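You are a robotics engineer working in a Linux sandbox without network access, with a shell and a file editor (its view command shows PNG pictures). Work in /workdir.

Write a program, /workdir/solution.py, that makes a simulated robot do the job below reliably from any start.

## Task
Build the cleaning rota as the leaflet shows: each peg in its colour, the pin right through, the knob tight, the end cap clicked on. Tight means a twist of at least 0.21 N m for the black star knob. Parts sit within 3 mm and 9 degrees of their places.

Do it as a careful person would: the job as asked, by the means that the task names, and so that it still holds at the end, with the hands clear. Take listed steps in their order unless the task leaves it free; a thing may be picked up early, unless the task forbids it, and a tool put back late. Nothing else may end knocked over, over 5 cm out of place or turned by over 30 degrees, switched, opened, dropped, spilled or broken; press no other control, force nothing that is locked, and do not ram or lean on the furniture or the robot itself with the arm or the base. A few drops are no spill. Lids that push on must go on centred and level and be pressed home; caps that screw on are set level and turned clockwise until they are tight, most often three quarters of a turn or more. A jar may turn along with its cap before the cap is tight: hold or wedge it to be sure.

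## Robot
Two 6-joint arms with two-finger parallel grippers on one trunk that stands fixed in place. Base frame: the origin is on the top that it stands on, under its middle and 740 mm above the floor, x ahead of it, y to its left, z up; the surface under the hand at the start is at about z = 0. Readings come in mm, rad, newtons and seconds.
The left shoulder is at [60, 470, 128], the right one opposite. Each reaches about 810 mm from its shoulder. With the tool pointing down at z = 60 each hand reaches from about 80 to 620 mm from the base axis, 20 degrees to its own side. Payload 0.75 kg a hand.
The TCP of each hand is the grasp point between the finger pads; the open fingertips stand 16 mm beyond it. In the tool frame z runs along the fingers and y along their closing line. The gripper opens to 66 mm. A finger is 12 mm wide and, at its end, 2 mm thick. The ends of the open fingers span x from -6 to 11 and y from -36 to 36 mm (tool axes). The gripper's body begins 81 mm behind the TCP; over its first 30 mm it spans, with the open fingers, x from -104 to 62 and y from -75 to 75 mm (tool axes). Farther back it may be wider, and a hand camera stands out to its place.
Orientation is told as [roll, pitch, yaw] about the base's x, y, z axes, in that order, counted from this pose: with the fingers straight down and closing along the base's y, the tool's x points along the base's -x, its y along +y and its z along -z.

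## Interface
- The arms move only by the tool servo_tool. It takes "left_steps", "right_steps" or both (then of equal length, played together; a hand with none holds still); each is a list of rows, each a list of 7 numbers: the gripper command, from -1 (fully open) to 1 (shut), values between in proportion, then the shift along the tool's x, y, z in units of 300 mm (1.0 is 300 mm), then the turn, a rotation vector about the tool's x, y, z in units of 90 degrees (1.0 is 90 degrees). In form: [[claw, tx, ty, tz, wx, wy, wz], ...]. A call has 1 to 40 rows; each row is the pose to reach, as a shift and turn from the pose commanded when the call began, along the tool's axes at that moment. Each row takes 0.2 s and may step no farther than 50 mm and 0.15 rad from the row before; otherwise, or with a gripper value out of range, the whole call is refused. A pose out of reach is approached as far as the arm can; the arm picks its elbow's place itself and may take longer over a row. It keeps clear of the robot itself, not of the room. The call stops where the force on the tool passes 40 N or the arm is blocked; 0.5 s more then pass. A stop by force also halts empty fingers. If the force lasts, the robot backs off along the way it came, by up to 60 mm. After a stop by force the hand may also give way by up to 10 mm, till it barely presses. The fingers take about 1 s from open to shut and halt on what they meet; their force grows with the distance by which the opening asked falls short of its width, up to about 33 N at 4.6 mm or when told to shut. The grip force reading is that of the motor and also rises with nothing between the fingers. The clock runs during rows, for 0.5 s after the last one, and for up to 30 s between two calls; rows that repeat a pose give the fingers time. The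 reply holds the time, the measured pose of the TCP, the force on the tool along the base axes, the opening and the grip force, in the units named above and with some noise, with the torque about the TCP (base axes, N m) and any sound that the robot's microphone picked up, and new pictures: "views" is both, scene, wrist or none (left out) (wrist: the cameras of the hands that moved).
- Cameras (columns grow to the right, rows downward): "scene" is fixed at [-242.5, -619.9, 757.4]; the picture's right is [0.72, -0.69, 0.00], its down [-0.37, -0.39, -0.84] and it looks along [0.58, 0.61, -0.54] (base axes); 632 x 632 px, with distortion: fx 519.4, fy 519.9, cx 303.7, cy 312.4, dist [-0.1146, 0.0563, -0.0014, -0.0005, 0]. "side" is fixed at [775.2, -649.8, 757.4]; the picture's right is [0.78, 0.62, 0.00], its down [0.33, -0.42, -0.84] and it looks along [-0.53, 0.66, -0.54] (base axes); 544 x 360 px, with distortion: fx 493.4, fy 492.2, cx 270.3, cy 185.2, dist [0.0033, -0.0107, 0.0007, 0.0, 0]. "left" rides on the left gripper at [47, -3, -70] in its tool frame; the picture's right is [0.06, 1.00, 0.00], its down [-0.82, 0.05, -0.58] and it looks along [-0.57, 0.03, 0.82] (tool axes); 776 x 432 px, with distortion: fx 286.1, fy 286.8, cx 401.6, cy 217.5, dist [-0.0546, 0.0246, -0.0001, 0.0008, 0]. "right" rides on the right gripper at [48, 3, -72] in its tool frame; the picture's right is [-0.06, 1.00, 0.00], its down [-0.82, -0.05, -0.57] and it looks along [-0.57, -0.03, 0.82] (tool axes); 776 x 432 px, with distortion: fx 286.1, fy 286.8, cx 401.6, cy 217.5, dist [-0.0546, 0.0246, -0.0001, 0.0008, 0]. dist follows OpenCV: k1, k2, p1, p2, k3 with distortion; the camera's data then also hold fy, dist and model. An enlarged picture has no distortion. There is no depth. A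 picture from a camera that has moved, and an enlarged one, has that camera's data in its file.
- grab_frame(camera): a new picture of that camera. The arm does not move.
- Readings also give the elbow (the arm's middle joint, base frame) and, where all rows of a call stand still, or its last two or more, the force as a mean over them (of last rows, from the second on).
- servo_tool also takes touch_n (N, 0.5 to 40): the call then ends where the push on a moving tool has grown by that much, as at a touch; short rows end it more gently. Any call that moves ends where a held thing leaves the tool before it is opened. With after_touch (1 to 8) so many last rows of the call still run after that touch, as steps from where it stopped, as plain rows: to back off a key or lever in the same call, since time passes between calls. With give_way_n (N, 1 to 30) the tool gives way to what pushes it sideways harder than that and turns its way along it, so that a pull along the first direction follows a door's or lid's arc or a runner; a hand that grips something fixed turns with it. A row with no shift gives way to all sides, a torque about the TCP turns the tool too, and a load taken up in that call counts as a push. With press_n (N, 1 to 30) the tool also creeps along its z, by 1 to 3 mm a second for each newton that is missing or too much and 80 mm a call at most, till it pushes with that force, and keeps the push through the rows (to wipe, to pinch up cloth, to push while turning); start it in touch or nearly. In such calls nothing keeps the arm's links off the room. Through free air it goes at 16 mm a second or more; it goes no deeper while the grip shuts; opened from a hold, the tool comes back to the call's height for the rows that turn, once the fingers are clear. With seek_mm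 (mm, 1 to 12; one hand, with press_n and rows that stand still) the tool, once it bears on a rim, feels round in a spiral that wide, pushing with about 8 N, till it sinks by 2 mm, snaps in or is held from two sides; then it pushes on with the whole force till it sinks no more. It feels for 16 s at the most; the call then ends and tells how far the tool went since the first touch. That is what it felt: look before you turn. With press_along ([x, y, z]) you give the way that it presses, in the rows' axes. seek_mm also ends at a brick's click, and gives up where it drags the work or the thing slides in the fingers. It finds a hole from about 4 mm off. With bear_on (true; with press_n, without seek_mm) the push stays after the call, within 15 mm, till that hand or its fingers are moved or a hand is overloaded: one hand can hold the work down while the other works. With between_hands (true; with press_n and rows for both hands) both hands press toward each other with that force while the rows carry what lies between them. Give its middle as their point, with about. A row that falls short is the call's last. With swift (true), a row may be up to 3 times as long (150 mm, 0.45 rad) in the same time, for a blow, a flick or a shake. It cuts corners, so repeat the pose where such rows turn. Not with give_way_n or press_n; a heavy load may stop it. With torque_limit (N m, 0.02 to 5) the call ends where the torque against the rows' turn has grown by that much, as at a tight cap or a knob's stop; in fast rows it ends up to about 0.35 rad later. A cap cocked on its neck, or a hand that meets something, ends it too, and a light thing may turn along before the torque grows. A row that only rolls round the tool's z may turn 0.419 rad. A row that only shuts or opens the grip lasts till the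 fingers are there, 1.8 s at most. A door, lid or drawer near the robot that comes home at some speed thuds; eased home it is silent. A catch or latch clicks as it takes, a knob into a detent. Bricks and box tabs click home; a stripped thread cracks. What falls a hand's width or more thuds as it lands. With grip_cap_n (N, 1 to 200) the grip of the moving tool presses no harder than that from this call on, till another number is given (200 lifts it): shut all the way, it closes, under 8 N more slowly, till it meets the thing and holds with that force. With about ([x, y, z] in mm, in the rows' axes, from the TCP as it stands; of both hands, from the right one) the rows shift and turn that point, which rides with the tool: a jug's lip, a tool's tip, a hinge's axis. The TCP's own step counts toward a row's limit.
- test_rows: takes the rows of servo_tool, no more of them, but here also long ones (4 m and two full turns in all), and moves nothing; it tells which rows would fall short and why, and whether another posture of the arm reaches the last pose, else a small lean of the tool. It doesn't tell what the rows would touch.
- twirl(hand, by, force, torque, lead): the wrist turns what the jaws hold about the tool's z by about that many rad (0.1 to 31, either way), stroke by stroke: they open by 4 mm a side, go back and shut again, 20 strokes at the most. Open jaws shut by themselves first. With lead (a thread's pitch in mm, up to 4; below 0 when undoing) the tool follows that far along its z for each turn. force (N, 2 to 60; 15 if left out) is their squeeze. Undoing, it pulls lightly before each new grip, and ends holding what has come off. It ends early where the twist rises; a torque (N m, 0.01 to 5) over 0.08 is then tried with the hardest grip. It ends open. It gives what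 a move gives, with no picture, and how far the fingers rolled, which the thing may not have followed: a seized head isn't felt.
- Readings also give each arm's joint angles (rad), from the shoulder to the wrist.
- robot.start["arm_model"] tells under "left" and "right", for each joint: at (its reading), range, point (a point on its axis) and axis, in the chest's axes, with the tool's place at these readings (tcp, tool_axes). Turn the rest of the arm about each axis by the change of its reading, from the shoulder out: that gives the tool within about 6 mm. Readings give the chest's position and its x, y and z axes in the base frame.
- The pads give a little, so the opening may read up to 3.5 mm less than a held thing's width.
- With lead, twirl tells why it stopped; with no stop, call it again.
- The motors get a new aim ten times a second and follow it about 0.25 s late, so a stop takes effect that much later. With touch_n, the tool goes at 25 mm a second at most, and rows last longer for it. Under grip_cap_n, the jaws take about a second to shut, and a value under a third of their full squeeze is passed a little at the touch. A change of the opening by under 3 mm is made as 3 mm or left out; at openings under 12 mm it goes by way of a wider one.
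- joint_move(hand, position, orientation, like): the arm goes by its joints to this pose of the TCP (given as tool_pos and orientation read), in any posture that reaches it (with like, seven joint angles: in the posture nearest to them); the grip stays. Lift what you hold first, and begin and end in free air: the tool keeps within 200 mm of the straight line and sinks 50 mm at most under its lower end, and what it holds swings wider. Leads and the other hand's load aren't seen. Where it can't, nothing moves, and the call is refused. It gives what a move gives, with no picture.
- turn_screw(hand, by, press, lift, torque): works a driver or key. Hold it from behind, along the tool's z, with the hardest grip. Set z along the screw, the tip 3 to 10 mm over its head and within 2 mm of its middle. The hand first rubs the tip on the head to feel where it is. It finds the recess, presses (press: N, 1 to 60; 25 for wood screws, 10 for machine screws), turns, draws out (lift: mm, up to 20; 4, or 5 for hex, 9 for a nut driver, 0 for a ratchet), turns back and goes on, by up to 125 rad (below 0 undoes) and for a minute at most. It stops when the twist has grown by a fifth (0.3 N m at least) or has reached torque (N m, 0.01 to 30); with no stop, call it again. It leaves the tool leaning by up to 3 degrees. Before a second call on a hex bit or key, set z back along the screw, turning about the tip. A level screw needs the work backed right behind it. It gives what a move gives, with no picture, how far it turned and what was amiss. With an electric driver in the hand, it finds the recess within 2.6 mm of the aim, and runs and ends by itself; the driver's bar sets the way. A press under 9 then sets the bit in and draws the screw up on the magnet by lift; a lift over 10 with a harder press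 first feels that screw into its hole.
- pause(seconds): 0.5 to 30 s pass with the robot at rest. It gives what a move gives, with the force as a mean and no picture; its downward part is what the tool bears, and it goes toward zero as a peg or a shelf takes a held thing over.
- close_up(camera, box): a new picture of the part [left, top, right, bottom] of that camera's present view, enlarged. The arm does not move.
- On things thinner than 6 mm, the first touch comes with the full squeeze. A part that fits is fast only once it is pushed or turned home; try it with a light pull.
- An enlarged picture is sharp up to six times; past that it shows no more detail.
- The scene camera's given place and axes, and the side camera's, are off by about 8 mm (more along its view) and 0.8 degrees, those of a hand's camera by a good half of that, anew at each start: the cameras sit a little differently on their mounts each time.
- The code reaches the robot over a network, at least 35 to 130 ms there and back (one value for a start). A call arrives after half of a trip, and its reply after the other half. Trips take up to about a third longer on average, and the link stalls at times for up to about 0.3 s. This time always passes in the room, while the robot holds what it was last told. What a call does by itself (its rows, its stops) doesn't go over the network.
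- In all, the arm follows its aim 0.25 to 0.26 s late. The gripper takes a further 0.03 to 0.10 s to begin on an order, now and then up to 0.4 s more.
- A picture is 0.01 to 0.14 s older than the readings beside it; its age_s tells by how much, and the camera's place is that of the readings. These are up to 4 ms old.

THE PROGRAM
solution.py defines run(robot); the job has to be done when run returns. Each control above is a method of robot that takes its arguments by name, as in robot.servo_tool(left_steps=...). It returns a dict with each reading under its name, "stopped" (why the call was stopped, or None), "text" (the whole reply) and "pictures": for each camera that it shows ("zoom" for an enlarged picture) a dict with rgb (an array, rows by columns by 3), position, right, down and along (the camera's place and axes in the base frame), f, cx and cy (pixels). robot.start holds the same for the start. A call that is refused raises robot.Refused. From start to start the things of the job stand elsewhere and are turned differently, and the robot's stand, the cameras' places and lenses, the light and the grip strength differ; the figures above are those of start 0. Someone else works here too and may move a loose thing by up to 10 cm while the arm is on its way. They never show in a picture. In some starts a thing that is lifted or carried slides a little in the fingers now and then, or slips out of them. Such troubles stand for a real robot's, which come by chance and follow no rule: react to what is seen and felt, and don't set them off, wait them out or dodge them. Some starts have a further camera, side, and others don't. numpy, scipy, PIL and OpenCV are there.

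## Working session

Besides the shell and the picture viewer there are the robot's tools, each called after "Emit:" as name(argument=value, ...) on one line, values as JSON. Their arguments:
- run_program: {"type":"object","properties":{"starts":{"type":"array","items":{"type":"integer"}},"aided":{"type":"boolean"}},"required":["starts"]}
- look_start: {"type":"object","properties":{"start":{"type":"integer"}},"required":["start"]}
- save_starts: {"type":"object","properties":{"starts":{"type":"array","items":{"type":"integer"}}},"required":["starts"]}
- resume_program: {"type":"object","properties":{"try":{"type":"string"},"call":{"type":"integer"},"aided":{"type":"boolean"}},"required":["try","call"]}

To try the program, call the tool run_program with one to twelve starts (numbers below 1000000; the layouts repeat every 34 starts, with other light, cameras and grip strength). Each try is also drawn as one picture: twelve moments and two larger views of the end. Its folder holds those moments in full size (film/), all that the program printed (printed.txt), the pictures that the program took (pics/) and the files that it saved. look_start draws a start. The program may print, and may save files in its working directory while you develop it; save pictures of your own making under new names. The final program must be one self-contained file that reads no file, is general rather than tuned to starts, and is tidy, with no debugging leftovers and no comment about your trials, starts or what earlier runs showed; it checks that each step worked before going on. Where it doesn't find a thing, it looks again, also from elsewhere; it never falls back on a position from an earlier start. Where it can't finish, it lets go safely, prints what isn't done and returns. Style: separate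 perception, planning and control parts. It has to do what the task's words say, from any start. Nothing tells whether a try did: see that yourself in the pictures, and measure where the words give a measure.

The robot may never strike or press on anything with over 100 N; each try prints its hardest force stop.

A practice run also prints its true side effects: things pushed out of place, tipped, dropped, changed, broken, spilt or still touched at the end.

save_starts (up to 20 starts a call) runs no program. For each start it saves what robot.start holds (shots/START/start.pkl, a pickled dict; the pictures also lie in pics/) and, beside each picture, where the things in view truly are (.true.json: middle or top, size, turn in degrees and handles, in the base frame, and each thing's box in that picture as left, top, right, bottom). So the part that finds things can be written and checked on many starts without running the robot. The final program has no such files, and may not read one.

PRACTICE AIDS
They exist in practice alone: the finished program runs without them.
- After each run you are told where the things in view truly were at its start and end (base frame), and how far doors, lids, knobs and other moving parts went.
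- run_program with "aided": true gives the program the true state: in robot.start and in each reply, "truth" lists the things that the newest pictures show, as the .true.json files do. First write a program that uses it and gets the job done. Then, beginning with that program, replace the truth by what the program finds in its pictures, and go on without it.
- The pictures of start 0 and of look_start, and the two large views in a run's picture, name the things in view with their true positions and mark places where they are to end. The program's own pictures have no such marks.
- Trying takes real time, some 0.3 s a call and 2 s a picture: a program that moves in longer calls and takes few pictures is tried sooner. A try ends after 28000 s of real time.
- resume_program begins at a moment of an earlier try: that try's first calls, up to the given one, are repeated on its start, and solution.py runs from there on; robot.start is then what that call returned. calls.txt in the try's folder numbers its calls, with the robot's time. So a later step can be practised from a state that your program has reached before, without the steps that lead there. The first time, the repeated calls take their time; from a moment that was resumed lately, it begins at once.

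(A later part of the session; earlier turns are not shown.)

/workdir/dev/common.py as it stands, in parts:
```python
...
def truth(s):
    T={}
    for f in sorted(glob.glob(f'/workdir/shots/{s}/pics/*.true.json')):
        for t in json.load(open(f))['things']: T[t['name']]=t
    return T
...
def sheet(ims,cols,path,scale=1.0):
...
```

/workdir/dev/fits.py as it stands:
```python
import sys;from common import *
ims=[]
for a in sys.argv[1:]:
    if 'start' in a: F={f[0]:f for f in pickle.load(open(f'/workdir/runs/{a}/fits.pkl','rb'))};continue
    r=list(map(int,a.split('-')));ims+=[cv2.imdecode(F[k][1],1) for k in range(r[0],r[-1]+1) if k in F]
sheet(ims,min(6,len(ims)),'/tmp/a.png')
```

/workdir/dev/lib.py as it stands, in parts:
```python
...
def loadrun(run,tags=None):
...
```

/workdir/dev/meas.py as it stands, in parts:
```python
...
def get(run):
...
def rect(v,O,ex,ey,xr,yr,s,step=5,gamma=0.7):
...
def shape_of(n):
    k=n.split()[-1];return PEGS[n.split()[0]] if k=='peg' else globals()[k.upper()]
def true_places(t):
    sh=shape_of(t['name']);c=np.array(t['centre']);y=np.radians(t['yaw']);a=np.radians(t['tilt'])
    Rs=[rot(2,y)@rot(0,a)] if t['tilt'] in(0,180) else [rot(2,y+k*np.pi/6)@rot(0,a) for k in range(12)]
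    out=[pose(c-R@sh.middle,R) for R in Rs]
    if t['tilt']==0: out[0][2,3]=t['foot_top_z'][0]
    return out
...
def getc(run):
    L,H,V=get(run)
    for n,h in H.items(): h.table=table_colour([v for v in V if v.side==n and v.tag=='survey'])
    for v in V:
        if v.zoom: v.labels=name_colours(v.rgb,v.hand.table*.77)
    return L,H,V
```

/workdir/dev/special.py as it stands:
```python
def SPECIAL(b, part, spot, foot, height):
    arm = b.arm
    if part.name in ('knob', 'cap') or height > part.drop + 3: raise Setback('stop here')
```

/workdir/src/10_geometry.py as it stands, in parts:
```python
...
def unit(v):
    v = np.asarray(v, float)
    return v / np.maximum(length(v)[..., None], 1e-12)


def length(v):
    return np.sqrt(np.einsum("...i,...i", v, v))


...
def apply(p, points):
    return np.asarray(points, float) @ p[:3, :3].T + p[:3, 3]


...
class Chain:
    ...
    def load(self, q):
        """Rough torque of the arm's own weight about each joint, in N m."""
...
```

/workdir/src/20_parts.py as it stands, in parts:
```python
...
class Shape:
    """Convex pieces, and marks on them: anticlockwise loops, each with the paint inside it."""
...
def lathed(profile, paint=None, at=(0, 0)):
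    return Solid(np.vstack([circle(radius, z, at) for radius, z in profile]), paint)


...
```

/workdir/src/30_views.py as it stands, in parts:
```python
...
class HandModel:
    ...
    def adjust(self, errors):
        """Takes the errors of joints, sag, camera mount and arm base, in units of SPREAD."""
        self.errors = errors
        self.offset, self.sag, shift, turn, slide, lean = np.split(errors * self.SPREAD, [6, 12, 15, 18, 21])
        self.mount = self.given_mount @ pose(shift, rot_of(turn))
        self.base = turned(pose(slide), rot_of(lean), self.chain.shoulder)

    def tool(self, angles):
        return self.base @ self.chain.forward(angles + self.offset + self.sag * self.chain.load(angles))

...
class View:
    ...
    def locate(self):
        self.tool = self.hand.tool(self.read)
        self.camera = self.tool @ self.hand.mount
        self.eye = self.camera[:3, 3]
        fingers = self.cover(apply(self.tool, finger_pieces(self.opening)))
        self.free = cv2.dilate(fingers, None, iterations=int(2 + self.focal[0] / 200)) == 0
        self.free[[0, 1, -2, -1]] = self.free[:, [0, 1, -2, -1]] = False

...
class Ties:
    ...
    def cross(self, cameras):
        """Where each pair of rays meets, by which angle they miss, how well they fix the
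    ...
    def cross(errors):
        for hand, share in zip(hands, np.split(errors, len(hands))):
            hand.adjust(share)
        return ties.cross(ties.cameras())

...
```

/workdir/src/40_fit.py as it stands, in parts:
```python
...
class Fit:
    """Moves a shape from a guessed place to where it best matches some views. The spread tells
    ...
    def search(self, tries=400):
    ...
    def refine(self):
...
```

View /tmp/a.png

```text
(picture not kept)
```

```bash
cd /workdir
cd dev; python3 -c "
from lib import *
L=pickle.load(open('../runs/009_start0/log.pkl','rb'));last={}
for n,(name,kw,r,tag) in enumerate(L):
    for t in r.get('truth',[]) or []:
        if 'peg' in t['name']:
            c=np.array(t['centre'])
            if t['name'] in last and length(c-last[t['name']])>2.5 and n>180: print(n,'%.0f'%r['t'],t['name'][:4],c,t['tilt'],end=' | ')
            last[t['name']]=c
print();print(L[184][2]['text'][:900]);print([k for k in L[184][2]])
F=sorted(glob.glob('../runs/009_start0/pics/*_left.png'))[-20:]
sheet([Image.open(f) for f in F[::1] if 1][2:17],3,'/tmp/a.png',0.66)
"; tail -3 ../runs/009_start0/calls.txt | cut -c1-200
```

```text
181 341 red  [372. 346.  53.] 3 | 182 342 red  [372. 346.  44.] 3 | 192 356 oran [369. 118.  50.] 2 | 194 360 oran [339. 314.  70.] 3 | 196 362 oran [339. 313.  67.] 3 | 197 364 oran [340. 313.  60.] 3 | 199 366 oran [341. 314.  52.] 1 | 200 367 oran [341. 314.  44.] 1 | 202 369 oran [341. 313.  41.] 0 | 212 382 yell [320. 165.  49.] 1 | 214 386 yell [295. 313.  70.] 2 | 216 388 yell [298. 311.  67.] 2 | 217 389 yell [295. 313.  60.] 2 | 218 390 yell [297. 312.  62.] 3 | 219 391 yell [296. 314.  60.] 3 | 221 394 yell [297. 312.  53.] 2 | 222 395 yell [296. 313.  45.] 2 | 224 398 yell [296. 313.  41.] 0 | 236 416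 gree [332. -38.  41.] 3 | 238 422 gree [319. 173. 139.] 15 | 239 426 gree [262. 342.  73.] 3 | 241 428 gree [265. 345.  64.] 2 | 242 430 gree [264. 344.  60.] 2 | 245 433 gree [264. 344.  53.] 2 | 246 434 gree [265. 343.  43.] 2 | 260 455 blue [367.  73.  50.] 2 | 262 461 blue [262. 388. 133.] 3 | 263 462 blue [262. 386.  73.] 4 | 265 465 blue [263. 389.  64.] 2 | 266 466 blue [263. 390.  60.] 2 | 270 470 red  [351. 338.  51.] 93 | 270 470 oran [337. 314.  51.] 8 | 270 470 yell [295. 255.  37.] 127 | 270 470 blue [264. 391.  55.] 6 | 271 471 red  [349. 355.  49.] 90 | 271 471 oran [115. 234.  12.] 82 | 271 471 yell [284. 208.  11.] 90 | 271 471 blue [263. 390.  46.] 2 | 271 471 purp [236. 239.  11.] 90 | 272 472 oran [44. 78. 11.] 90 | 272 472 yell [287. 204.  11.] 90 | 273 474 oran [31. 48. 10.] 90 | 273 474 blue [263. 391.  41.] 0 | 
t: 344.8
left_tool_pos: [373.6, 344.4, 62.6]
left_orientation: [-0.023, 0.042, -0.374]
left_ft_force: [2.6, 0.2, 0.8]
left_mean force: [2.41, -0.5, 0.89]
left_ft_torque: [0.08, 0.28, -0.01]
left_width: 30.4
left_finger_force: 0.1
left_joint angles: [0.368, 0.106, 0.0, 2.018, 0.026, 1.059, -0.019]
left_elbow: [144.9, 436.9, 419.9]
right_tool_pos: [325.6, -471.2, 268.1]
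right_orientation: [0.028, 0.005, 0.0]
right_ft_force: [0.9, -0.1, 0.1]
right_mean force: [0.74, 0.05, 0.1]
right_ft_torque: [0.0, -0.02, 0.02]
right_width: 24.3
right_finger_force: 0.1
right_joint angles: [-0.024, -0.298, 0.0, 1.751, 0.028, 1.696, -0.023]
right_elbow: [29.1, -469.1, 431.9]
left joints allow a turn about the tool's z of: [2.967, -2.967]
chest position: [0.1, -0.1, 127.9]
chest axes: [[1.0, 0.0, 0.0], [0.0, 1.0, 0.0], [0.0, 0.0, 1.0]]
['stopped', 'text', 't', 'left_tool_pos', 'left_orientation', 'left_ft_force', 'left_mean force', 'left_ft_torque', 'left_width', 'left_finger_force', 'left_joint angles', 'left_elbow', 'right_tool_pos', 'right_orientation', 'right_ft_force', 'right_mean force', 'right_ft_torque', 'right_width', 'right_finger_force', 'right_joint angles', 'right_elbow', "left joints allow a turn about the tool's z of", 'chest position', 'chest axes', 'truth', 'pictures', 'wall', 'cpu']
276 481.2 s servo_tool
277 484.2 s servo_tool
278 484.9 s servo_tool
```

View /tmp/a.png

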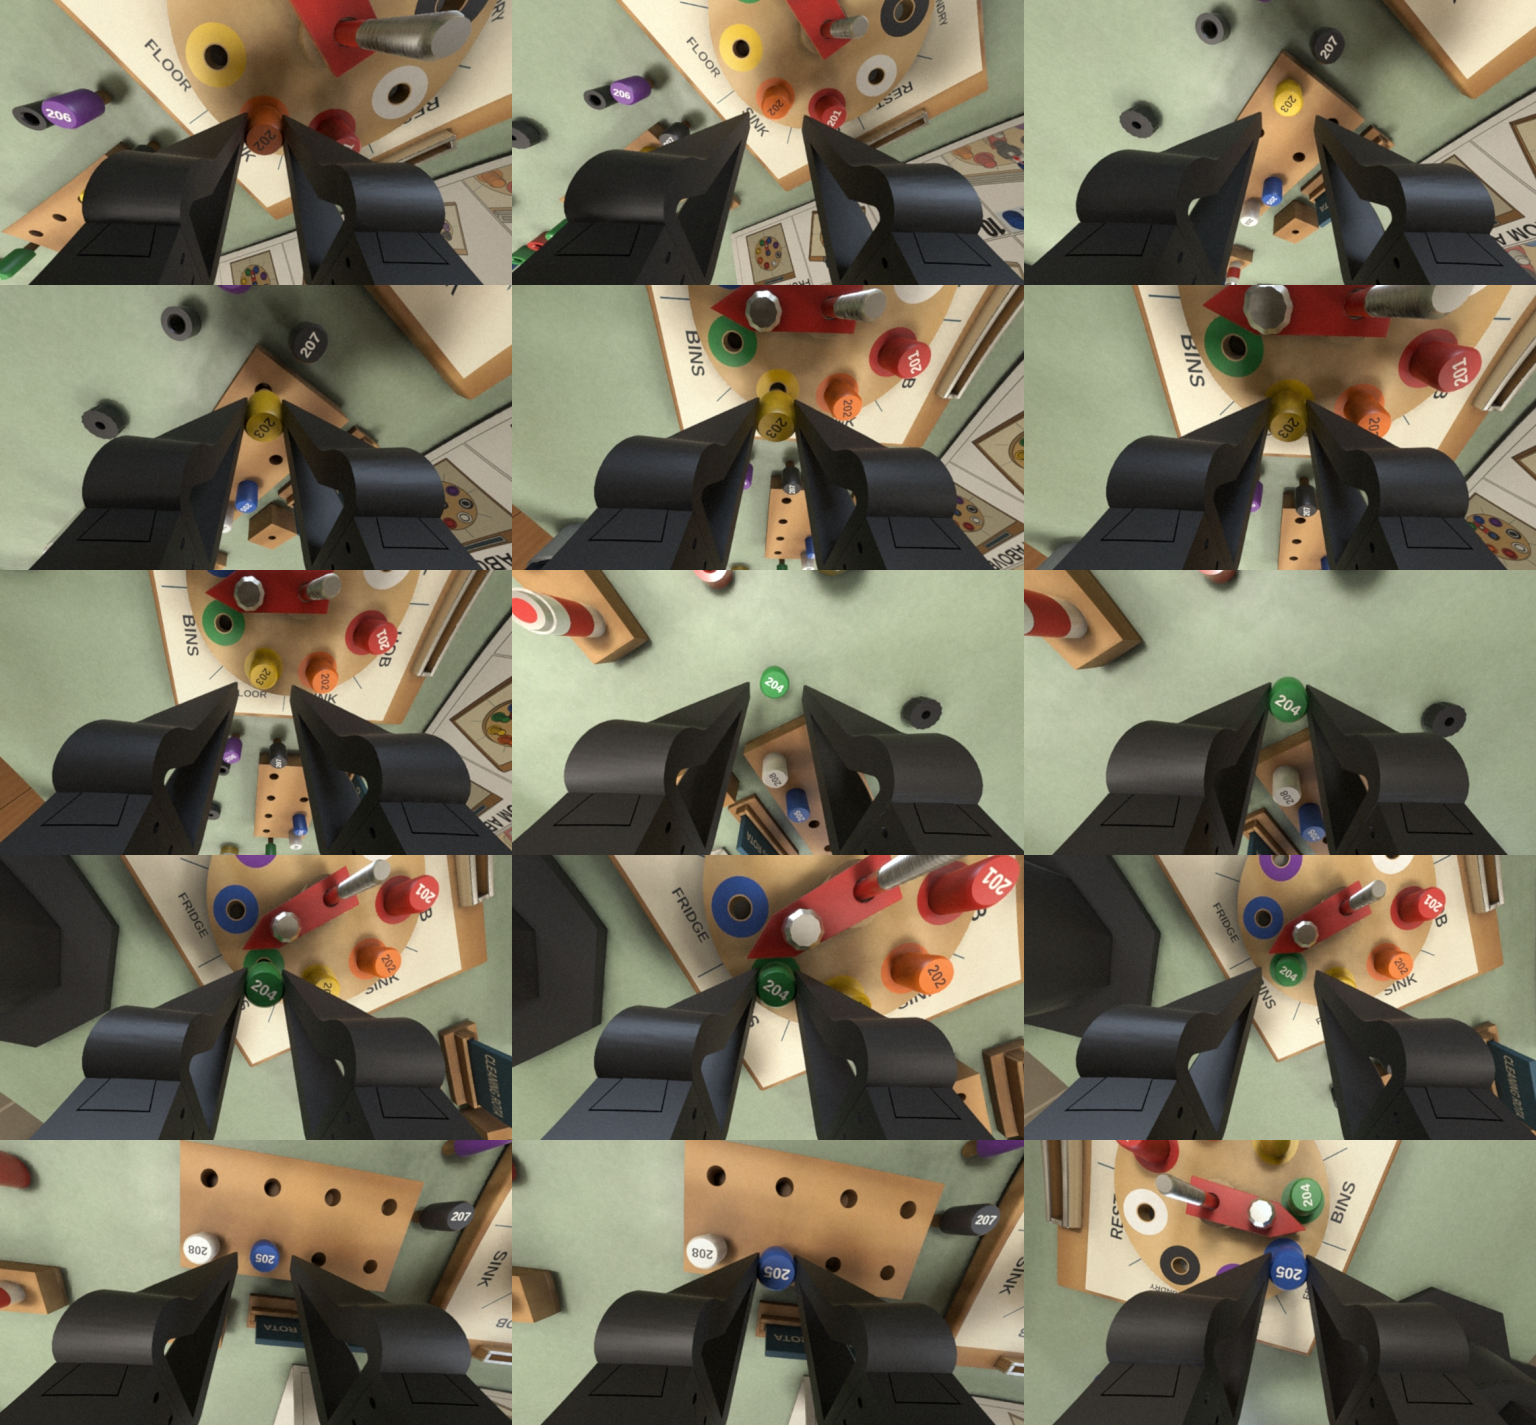

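```bash
cd /workdir/dev; cat > tr.py <<'E'
import sys,pickle,numpy as np
L=pickle.load(open(f'/workdir/runs/{sys.argv[1]}/log.pkl','rb'));a,b=map(int,sys.argv[2].split('-'));last=None
for n,(name,kw,r,tag) in list(enumerate(L))[a:b+1]:
    h='right' if 'right_steps' in kw or kw.get('hand')=='right' else 'left'
    o=['%s %d %d %d y%d t%d'%(k,*t['centre'],t['yaw'],t['tilt']) for k in sys.argv[3:] for t in r.get('truth',[]) if k in t['name']]
    if o!=last or b-a<25: print(n,r.get(h+'_tool_pos'),r.get(h+'_ft_force'),r.get(h+'_width'),'|',' | '.join(o))
    last=o
E
python3 tr.py 009_start0 263-273 blue disc pointer pin board green; python3 tr.py 009_start0 124-127 pointer disc;  python3 tr.py 009_start0 160-168 pointer pin disc; python3 tr.py 009_start0 170-262 pointer pin disc; python3 tr.py 009_start24 60-67 spacer board;  python3 tr.py 009_start0 54-60 spacer
```

```text
263 [260.9, 391.7, 93.5] [-0.2, 1.1, 5.2] 19.4 | blue 262 386 73 y11 t4 | disc 318 367 40 y-89 t0 | pointer 294 365 57 y-86 t9 | pin 285 365 48 y-100 t4 | board 328 367 55 y-89 t0 | green 265 344 41 y-60 t0
264 [260.8, 391.7, 93.4] [0.1, 1.0, 5.4] 19.4 | blue 262 386 73 y11 t4 | disc 318 367 40 y-89 t0 | pointer 294 365 57 y-86 t9 | pin 285 365 48 y-100 t4 | board 328 367 55 y-89 t0 | green 265 344 41 y-60 t0
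265 [262.1, 393.2, 85.0] [1.7, 0.5, 5.0] 19.4 | blue 263 389 64 y10 t2 | disc 318 367 40 y-89 t0 | pointer 294 365 57 y-86 t9 | pin 285 365 48 y-100 t4 | board 328 367 55 y-89 t0 | green 265 344 41 y-60 t0
266 [263.0, 394.2, 81.2] [0.4, 0.0, 6.1] 19.4 | blue 263 390 60 y10 t2 | disc 318 367 40 y-89 t0 | pointer 294 365 57 y-86 t9 | pin 285 365 48 y-100 t4 | board 328 367 55 y-89 t0 | green 265 344 41 y-60 t0
267 [262.4, 394.2, 79.5] [0.8, 1.3, 4.8] 19.4 | blue 263 390 59 y10 t2 | disc 318 367 40 y-89 t0 | pointer 294 365 57 y-86 t9 | pin 285 365 48 y-100 t4 | board 328 367 55 y-89 t0 | green 265 344 41 y-60 t0
268 [262.5, 393.2, 80.7] [-5.1, 0.6, -3.3] 19.4 | blue 263 389 60 y10 t2 | disc 318 367 40 y-89 t0 | pointer 294 365 57 y-86 t9 | pin 285 365 48 y-100 t4 | board 328 367 55 y-89 t0 | green 265 344 41 y-60 t0
269 [262.8, 392.7, 80.6] [-5.8, 0.3, -3.3] 19.4 | blue 263 389 60 y10 t2 | disc 318 367 40 y-89 t0 | pointer 294 365 57 y-86 t9 | pin 285 365 48 y-100 t4 | board 328 367 55 y-89 t0 | green 265 344 41 y-60 t0
270 [263.7, 394.5, 73.5] [1.2, -0.1, 4.5] 19.8 | blue 264 391 55 y7 t6 | disc 318 366 40 y-92 t2 | pointer 293 368 57 y-93 t6 | pin 285 369 48 y-104 t4 | board 328 367 55 y-89 t0 | green 263 345 42 y-95 t5
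271 [262.6, 394.4, 63.7] [1.0, -0.2, 5.0] 19.4 | blue 263 390 46 y7 t2 | disc 317 368 40 y-91 t0 | pointer 293 370 57 y-98 t9 | pin 285 370 48 y-103 t8 | board 327 367 55 y-89 t0 | green 264 346 41 y-102 t0
272 [262.6, 394.4, 63.6] [1.1, -0.2, 5.4] 19.4 | blue 263 390 46 y7 t2 | disc 317 368 40 y-91 t0 | pointer 293 370 57 y-98 t9 | pin 284 370 48 y-103 t8 | board 327 367 55 y-89 t0 | green 264 346 41 y-102 t0
273 [262.4, 394.5, 63.5] [2.3, -0.7, -0.9] 30.4 | blue 263 391 41 y6 t0 | disc 317 368 40 y-91 t0 | pointer 293 370 57 y-98 t9 | pin 285 370 48 y-103 t8 | board 327 367 55 y-89 t0 | green 264 346 41 y-102 t0
124 [305.5, 366.0, 73.7] [0.6, -0.8, 4.5] 20.9 | pointer 293 367 59 y-89 t1 | disc 318 367 40 y-89 t0
125 [305.5, 366.3, 73.6] [-0.3, 1.0, 0.8] 30.8 | pointer 294 367 57 y-88 t10 | disc 318 367 40 y-89 t0
126 [307.8, 365.1, 140.2] [0.8, -0.4, -5.6] 30.8 | pointer 294 367 57 y-88 t10 | disc 318 367 40 y-89 t0
127 [307.9, 365.0, 140.6] [0.7, -0.2, -6.1] 30.8 | pointer 294 367 57 y-88 t10 | disc 318 367 40 y-89 t0
160 [295.3, 364.6, 126.6] [2.2, -0.3, 4.3] 14.4 | pointer 294 367 57 y-88 t10 | pin 284 365 99 y-100 t0 | disc 318 367 40 y-89 t0
161 [296.0, 366.1, 121.7] [1.9, -0.8, 5.4] 14.4 | pointer 294 367 57 y-88 t10 | pin 285 367 94 y-100 t0 | disc 318 367 40 y-89 t0
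162 [296.9, 365.7, 114.6] [2.1, -0.1, 4.1] 14.4 | pointer 294 367 56 y-88 t12 | pin 286 367 87 y-100 t0 | disc 318 367 40 y-89 t0
163 [297.4, 365.5, 96.5] [1.1, -0.9, 4.5] 14.4 | pointer 294 367 56 y-89 t11 | pin 286 367 69 y-100 t0 | disc 318 367 40 y-89 t0
164 [296.9, 366.6, 78.8] [0.5, -1.3, 5.3] 14.4 | pointer 294 367 56 y-90 t10 | pin 285 367 51 y-100 t0 | disc 318 367 40 y-89 t0
165 [296.8, 366.6, 78.7] [0.9, -1.1, 4.6] 14.4 | pointer 294 367 56 y-90 t10 | pin 285 367 51 y-100 t0 | disc 318 367 40 y-89 t0
166 [296.9, 366.5, 78.7] [-3.0, 1.6, -0.7] 24.3 | pointer 294 367 56 y-90 t10 | pin 285 367 48 y-101 t1 | disc 318 367 40 y-89 t0
167 [297.5, 366.2, 129.0] [-0.5, -0.5, -6.4] 24.3 | pointer 294 367 56 y-90 t10 | pin 285 367 48 y-101 t1 | disc 318 367 40 y-89 t0
168 [297.6, 366.2, 129.2] [0.1, 0.3, -4.9] 24.3 | pointer 294 367 56 y-90 t10 | pin 285 367 48 y-101 t1 | disc 318 367 40 y-89 t0
170 [320.0, 69.1, 85.4] [1.7, -1.6, 4.3] 30.4 | pointer 294 367 56 y-90 t10 | pin 285 367 48 y-101 t1 | disc 318 367 40 y-89 t0
181 [373.9, 344.2, 71.8] [2.4, -1.6, 4.1] 19.4 | pointer 294 367 56 y-90 t10 | pin 285 367 48 y-101 t1 | disc 318 367 40 y-90 t0
182 [373.7, 344.3, 62.9] [1.3, -0.9, 4.7] 19.4 | pointer 294 367 57 y-90 t10 | pin 285 367 48 y-101 t1 | disc 318 368 40 y-90 t0
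199 [341.3, 312.0, 70.9] [0.5, -1.1, 4.3] 19.4 | pointer 294 365 57 y-86 t8 | pin 285 366 48 y-100 t3 | disc 318 367 40 y-89 t0
202 [340.9, 312.1, 63.2] [1.8, -1.7, 0.4] 30.4 | pointer 294 365 57 y-85 t9 | pin 285 365 48 y-100 t5 | disc 318 367 40 y-89 t0
222 [294.9, 309.8, 63.5] [0.9, -0.5, 5.4] 19.4 | pointer 294 365 57 y-86 t9 | pin 285 365 48 y-100 t5 | disc 318 367 40 y-89 t0
223 [294.9, 309.9, 63.4] [1.2, -0.8, 4.4] 19.4 | pointer 294 365 57 y-86 t9 | pin 285 365 48 y-100 t4 | disc 318 367 40 y-89 t0
60 [320.4, 355.3, 141.5] [0.2, -0.1, 3.9] 30.0 | spacer 317 358 129 y-114 t2 | board 328 356 55 y-93 t0
61 [320.3, 355.4, 141.4] [-0.7, -0.7, 4.6] 30.0 | spacer 317 358 129 y-114 t2 | board 328 356 55 y-93 t0
62 [320.8, 353.0, 132.2] [-0.1, -0.7, 4.5] 30.0 | spacer 318 356 119 y-114 t1 | board 328 356 55 y-93 t0
63 [319.5, 353.6, 130.2] [1.9, -1.4, 3.8] 30.0 | spacer 317 357 117 y-114 t1 | board 328 356 55 y-93 t0
64 [320.9, 353.8, 130.2] [-7.8, 2.4, -2.9] 30.0 | spacer 318 357 118 y-114 t1 | board 328 356 55 y-93 t0
65 [320.2, 354.0, 129.8] [8.6, -2.7, -1.1] 29.6 | spacer 318 357 117 y-115 t1 | board 328 356 55 y-93 t0
66 [321.8, 353.1, 126.0] [1.1, -0.3, 14.2] 28.9 | spacer 323 355 113 y-127 t3 | board 328 356 55 y-93 t0
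67 [321.9, 353.1, 126.0] [0.4, 0.4, 14.4] 28.9 | spacer 323 355 113 y-127 t3 | board 328 356 55 y-93 t0
54 [164.2, -45.1, 51.3] [-2.7, 13.9, 0.0] 41.0 | spacer 160 -46 4 y-175 t0
55 [158.1, -48.8, 39.0] [0.8, -0.7, 3.7] 41.0 | spacer 160 -46 4 y-175 t0
56 [158.1, -49.7, 18.6] [1.1, -0.6, 4.5] 41.0 | spacer 160 -46 4 y-175 t0
57 [158.4, -50.4, 19.5] [-3.0, 15.3, -0.4] 41.0 | spacer 160 -46 4 y-175 t0
58 [158.0, -49.2, 18.6] [3.0, -11.3, -2.7] 41.0 | spacer 160 -46 4 y-175 t0
59 [158.3, -51.1, 22.1] [-2.6, 14.3, -0.4] 41.0 | spacer 160 -46 4 y-175 t0
60 [158.1, -51.3, 22.1] [-1.0, 0.9, 1.7] 29.6 | spacer 160 -46 4 y-176 t0
```

```bash
cd /workdir/dev; cat >> meas.py <<'E'
def loadnew(run):
    L,H,V=loadrun(run);S=pickle.load(open(f'/workdir/runs/{run}/state.pkl','rb'));S.pop('maps',0);S=sorted(S.values(),key=lambda s:s['call'])
    for h,(e,t) in zip(H.values(),S[-1]['hands']): h.adjust(e);h.table=t
    for v in V: v.locate()
    return L,H,{v.call:v for v in V},S,{f[0]:f for f in pickle.load(open(f'/workdir/runs/{run}/fits.pkl','rb'))}
E
cat > resume.py <<'E'
import sys,pickle,zlib,base64
run,call=sys.argv[1],int(sys.argv[2])
S=pickle.load(open(f'/workdir/runs/{run}/state.pkl','rb'));maps=S.pop('maps');L=pickle.load(open(f'/workdir/runs/{run}/log.pkl','rb'))
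st=[s for s in S.values() if s['call']==call][0]
open('/workdir/dev/res.py','w').write('_RESUME = %r\n'%base64.b64encode(zlib.compress(pickle.dumps(dict(state=st,maps=maps,start=L[0][2])))))
t=L[call][2]['t'];print([l for l in open(f'/workdir/runs/{run}/calls.txt') if l[0].isdigit() and abs(float(l.split()[1])-t)<.06])
E
cat > t24.py <<'E'
from meas import *
L,H,V,S,F=loadnew('009_start0')
sp=[1.5,.4,1,.7,2,.7]
for z0,r,ch in ((15,10.5,1.5),(16,10.5,0),(16,10.3,0),(16,10.3,0.8),(17,10.3,0),(16,10.2,0),(15,10.3,0)):
    o=[]
    for k,c in ((29,'red'),(35,'orange'),(41,'yellow'),(47,'green'),(53,'blue')):
        v=V[F[k][4][0]];f=Fit(Shape([lathed([(r,z0),(r,39-ch),(r-ch,39)],c)]),F[k][2],[v],sp,v.tool[:3,:3]).search().refine();o.append([*(f.twist*sp),f.score])
    print(z0,r,ch,np.mean(o,0),np.std(o,0))
ims=[]
for k in (18,19,21):
    v=V[F[k][4][0]];P=F[k][3];ax=P[:3,2];ex=unit(np.cross(ax,v.eye-apply(P,[0,0,45])))
    ims.append(rect(v,P[:3,3],ax,ex,(-5,68),(-14,14),7))
L2,H2,V2=get('006_start0')
sheet(ims+[cv2.resize(v.rgb,None,fx=.66,fy=.66) for v in V2 if v.zoom and v.tag in('lock pin','post','hub')],3,'/tmp/a.png')
E
python3 t24.py
```

```text
15 10.5 1.5 [-0.17 -0.09  0.97  0.04 -2.55  0.01  0.73] [0.14 0.08 0.35 0.31 0.4  0.08 0.11]
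16 10.5 0 [ 0.1  -0.11  1.61 -0.03 -3.83 -0.05  0.72] [0.02 0.11 0.38 0.36 0.77 0.13 0.12]
16 10.3 0 [ 0.32 -0.11  1.25  0.04 -2.89 -0.01  0.73] [0.02 0.05 0.34 0.41 0.61 0.12 0.12]
16 10.3 0.8 [ 0.29 -0.11  0.82  0.11 -1.84  0.04  0.75] [0.05 0.04 0.31 0.45 0.32 0.14 0.12]
17 10.3 0 [ 0.56 -0.15  1.04  0.08 -2.29 -0.    0.74] [0.09 0.07 0.44 0.33 0.33 0.1  0.11]
16 10.2 0 [ 0.49 -0.13  0.94 -0.03 -2.48 -0.03  0.75] [0.09 0.05 0.52 0.37 0.46 0.13 0.11]
15 10.3 0 [ 0.21 -0.1   1.22 -0.1  -3.53 -0.02  0.73] [0.12 0.07 0.5  0.34 0.86 0.09 0.12]
```

View /tmp/a.png

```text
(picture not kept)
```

```bash
cd /workdir/dev; cat > t24.py <<'E'
from meas import *
ims=[]
for run in ('006_start4','006_start0'):
  L2,H2,V2=getc(run);T=truth(int(run[9:]))
  for n in {v.tag for v in V2 if 'peg' in v.tag}:
    W=[v for v in V2 if v.tag==n]
    f=max((Fit(shape_of(n),p,[v for v in V2 if v.tag in(n,'survey') and not v.zoom],[3,3,.5,0,0,8]).search(150).refine() for p in true_places(T[n])),key=lambda f:f.score)
    P=Fit(shape_of(n),f.place,W,[1,1,1,1,1,3]).search().refine().place
    for v in W:
        ax=P[:3,2];d=unit(v.eye-apply(P,[0,0,20]))
        if v.zoom and abs(d@ax)<.7: ims.append(rect(v,P[:3,3],ax,unit(np.cross(ax,d)),(-8,48),(-15,15),9));print(n,d@ax)
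ims+=[cv2.resize(v.rgb,None,fx=.63,fy=.63) for v in V2 if v.zoom and v.tag in('black star knob','slot')]
sheet(ims,3,'/tmp/a.png')
E
python3 t24.py; python3 resume.py 009_start0 250
```

```text
purple room peg 0.5759034329121792
black room peg -0.06369530543511312
white room peg 0.6019294620638767
green room peg 0.5894650544094157
['250 439.0 s servo_tool\n']
```

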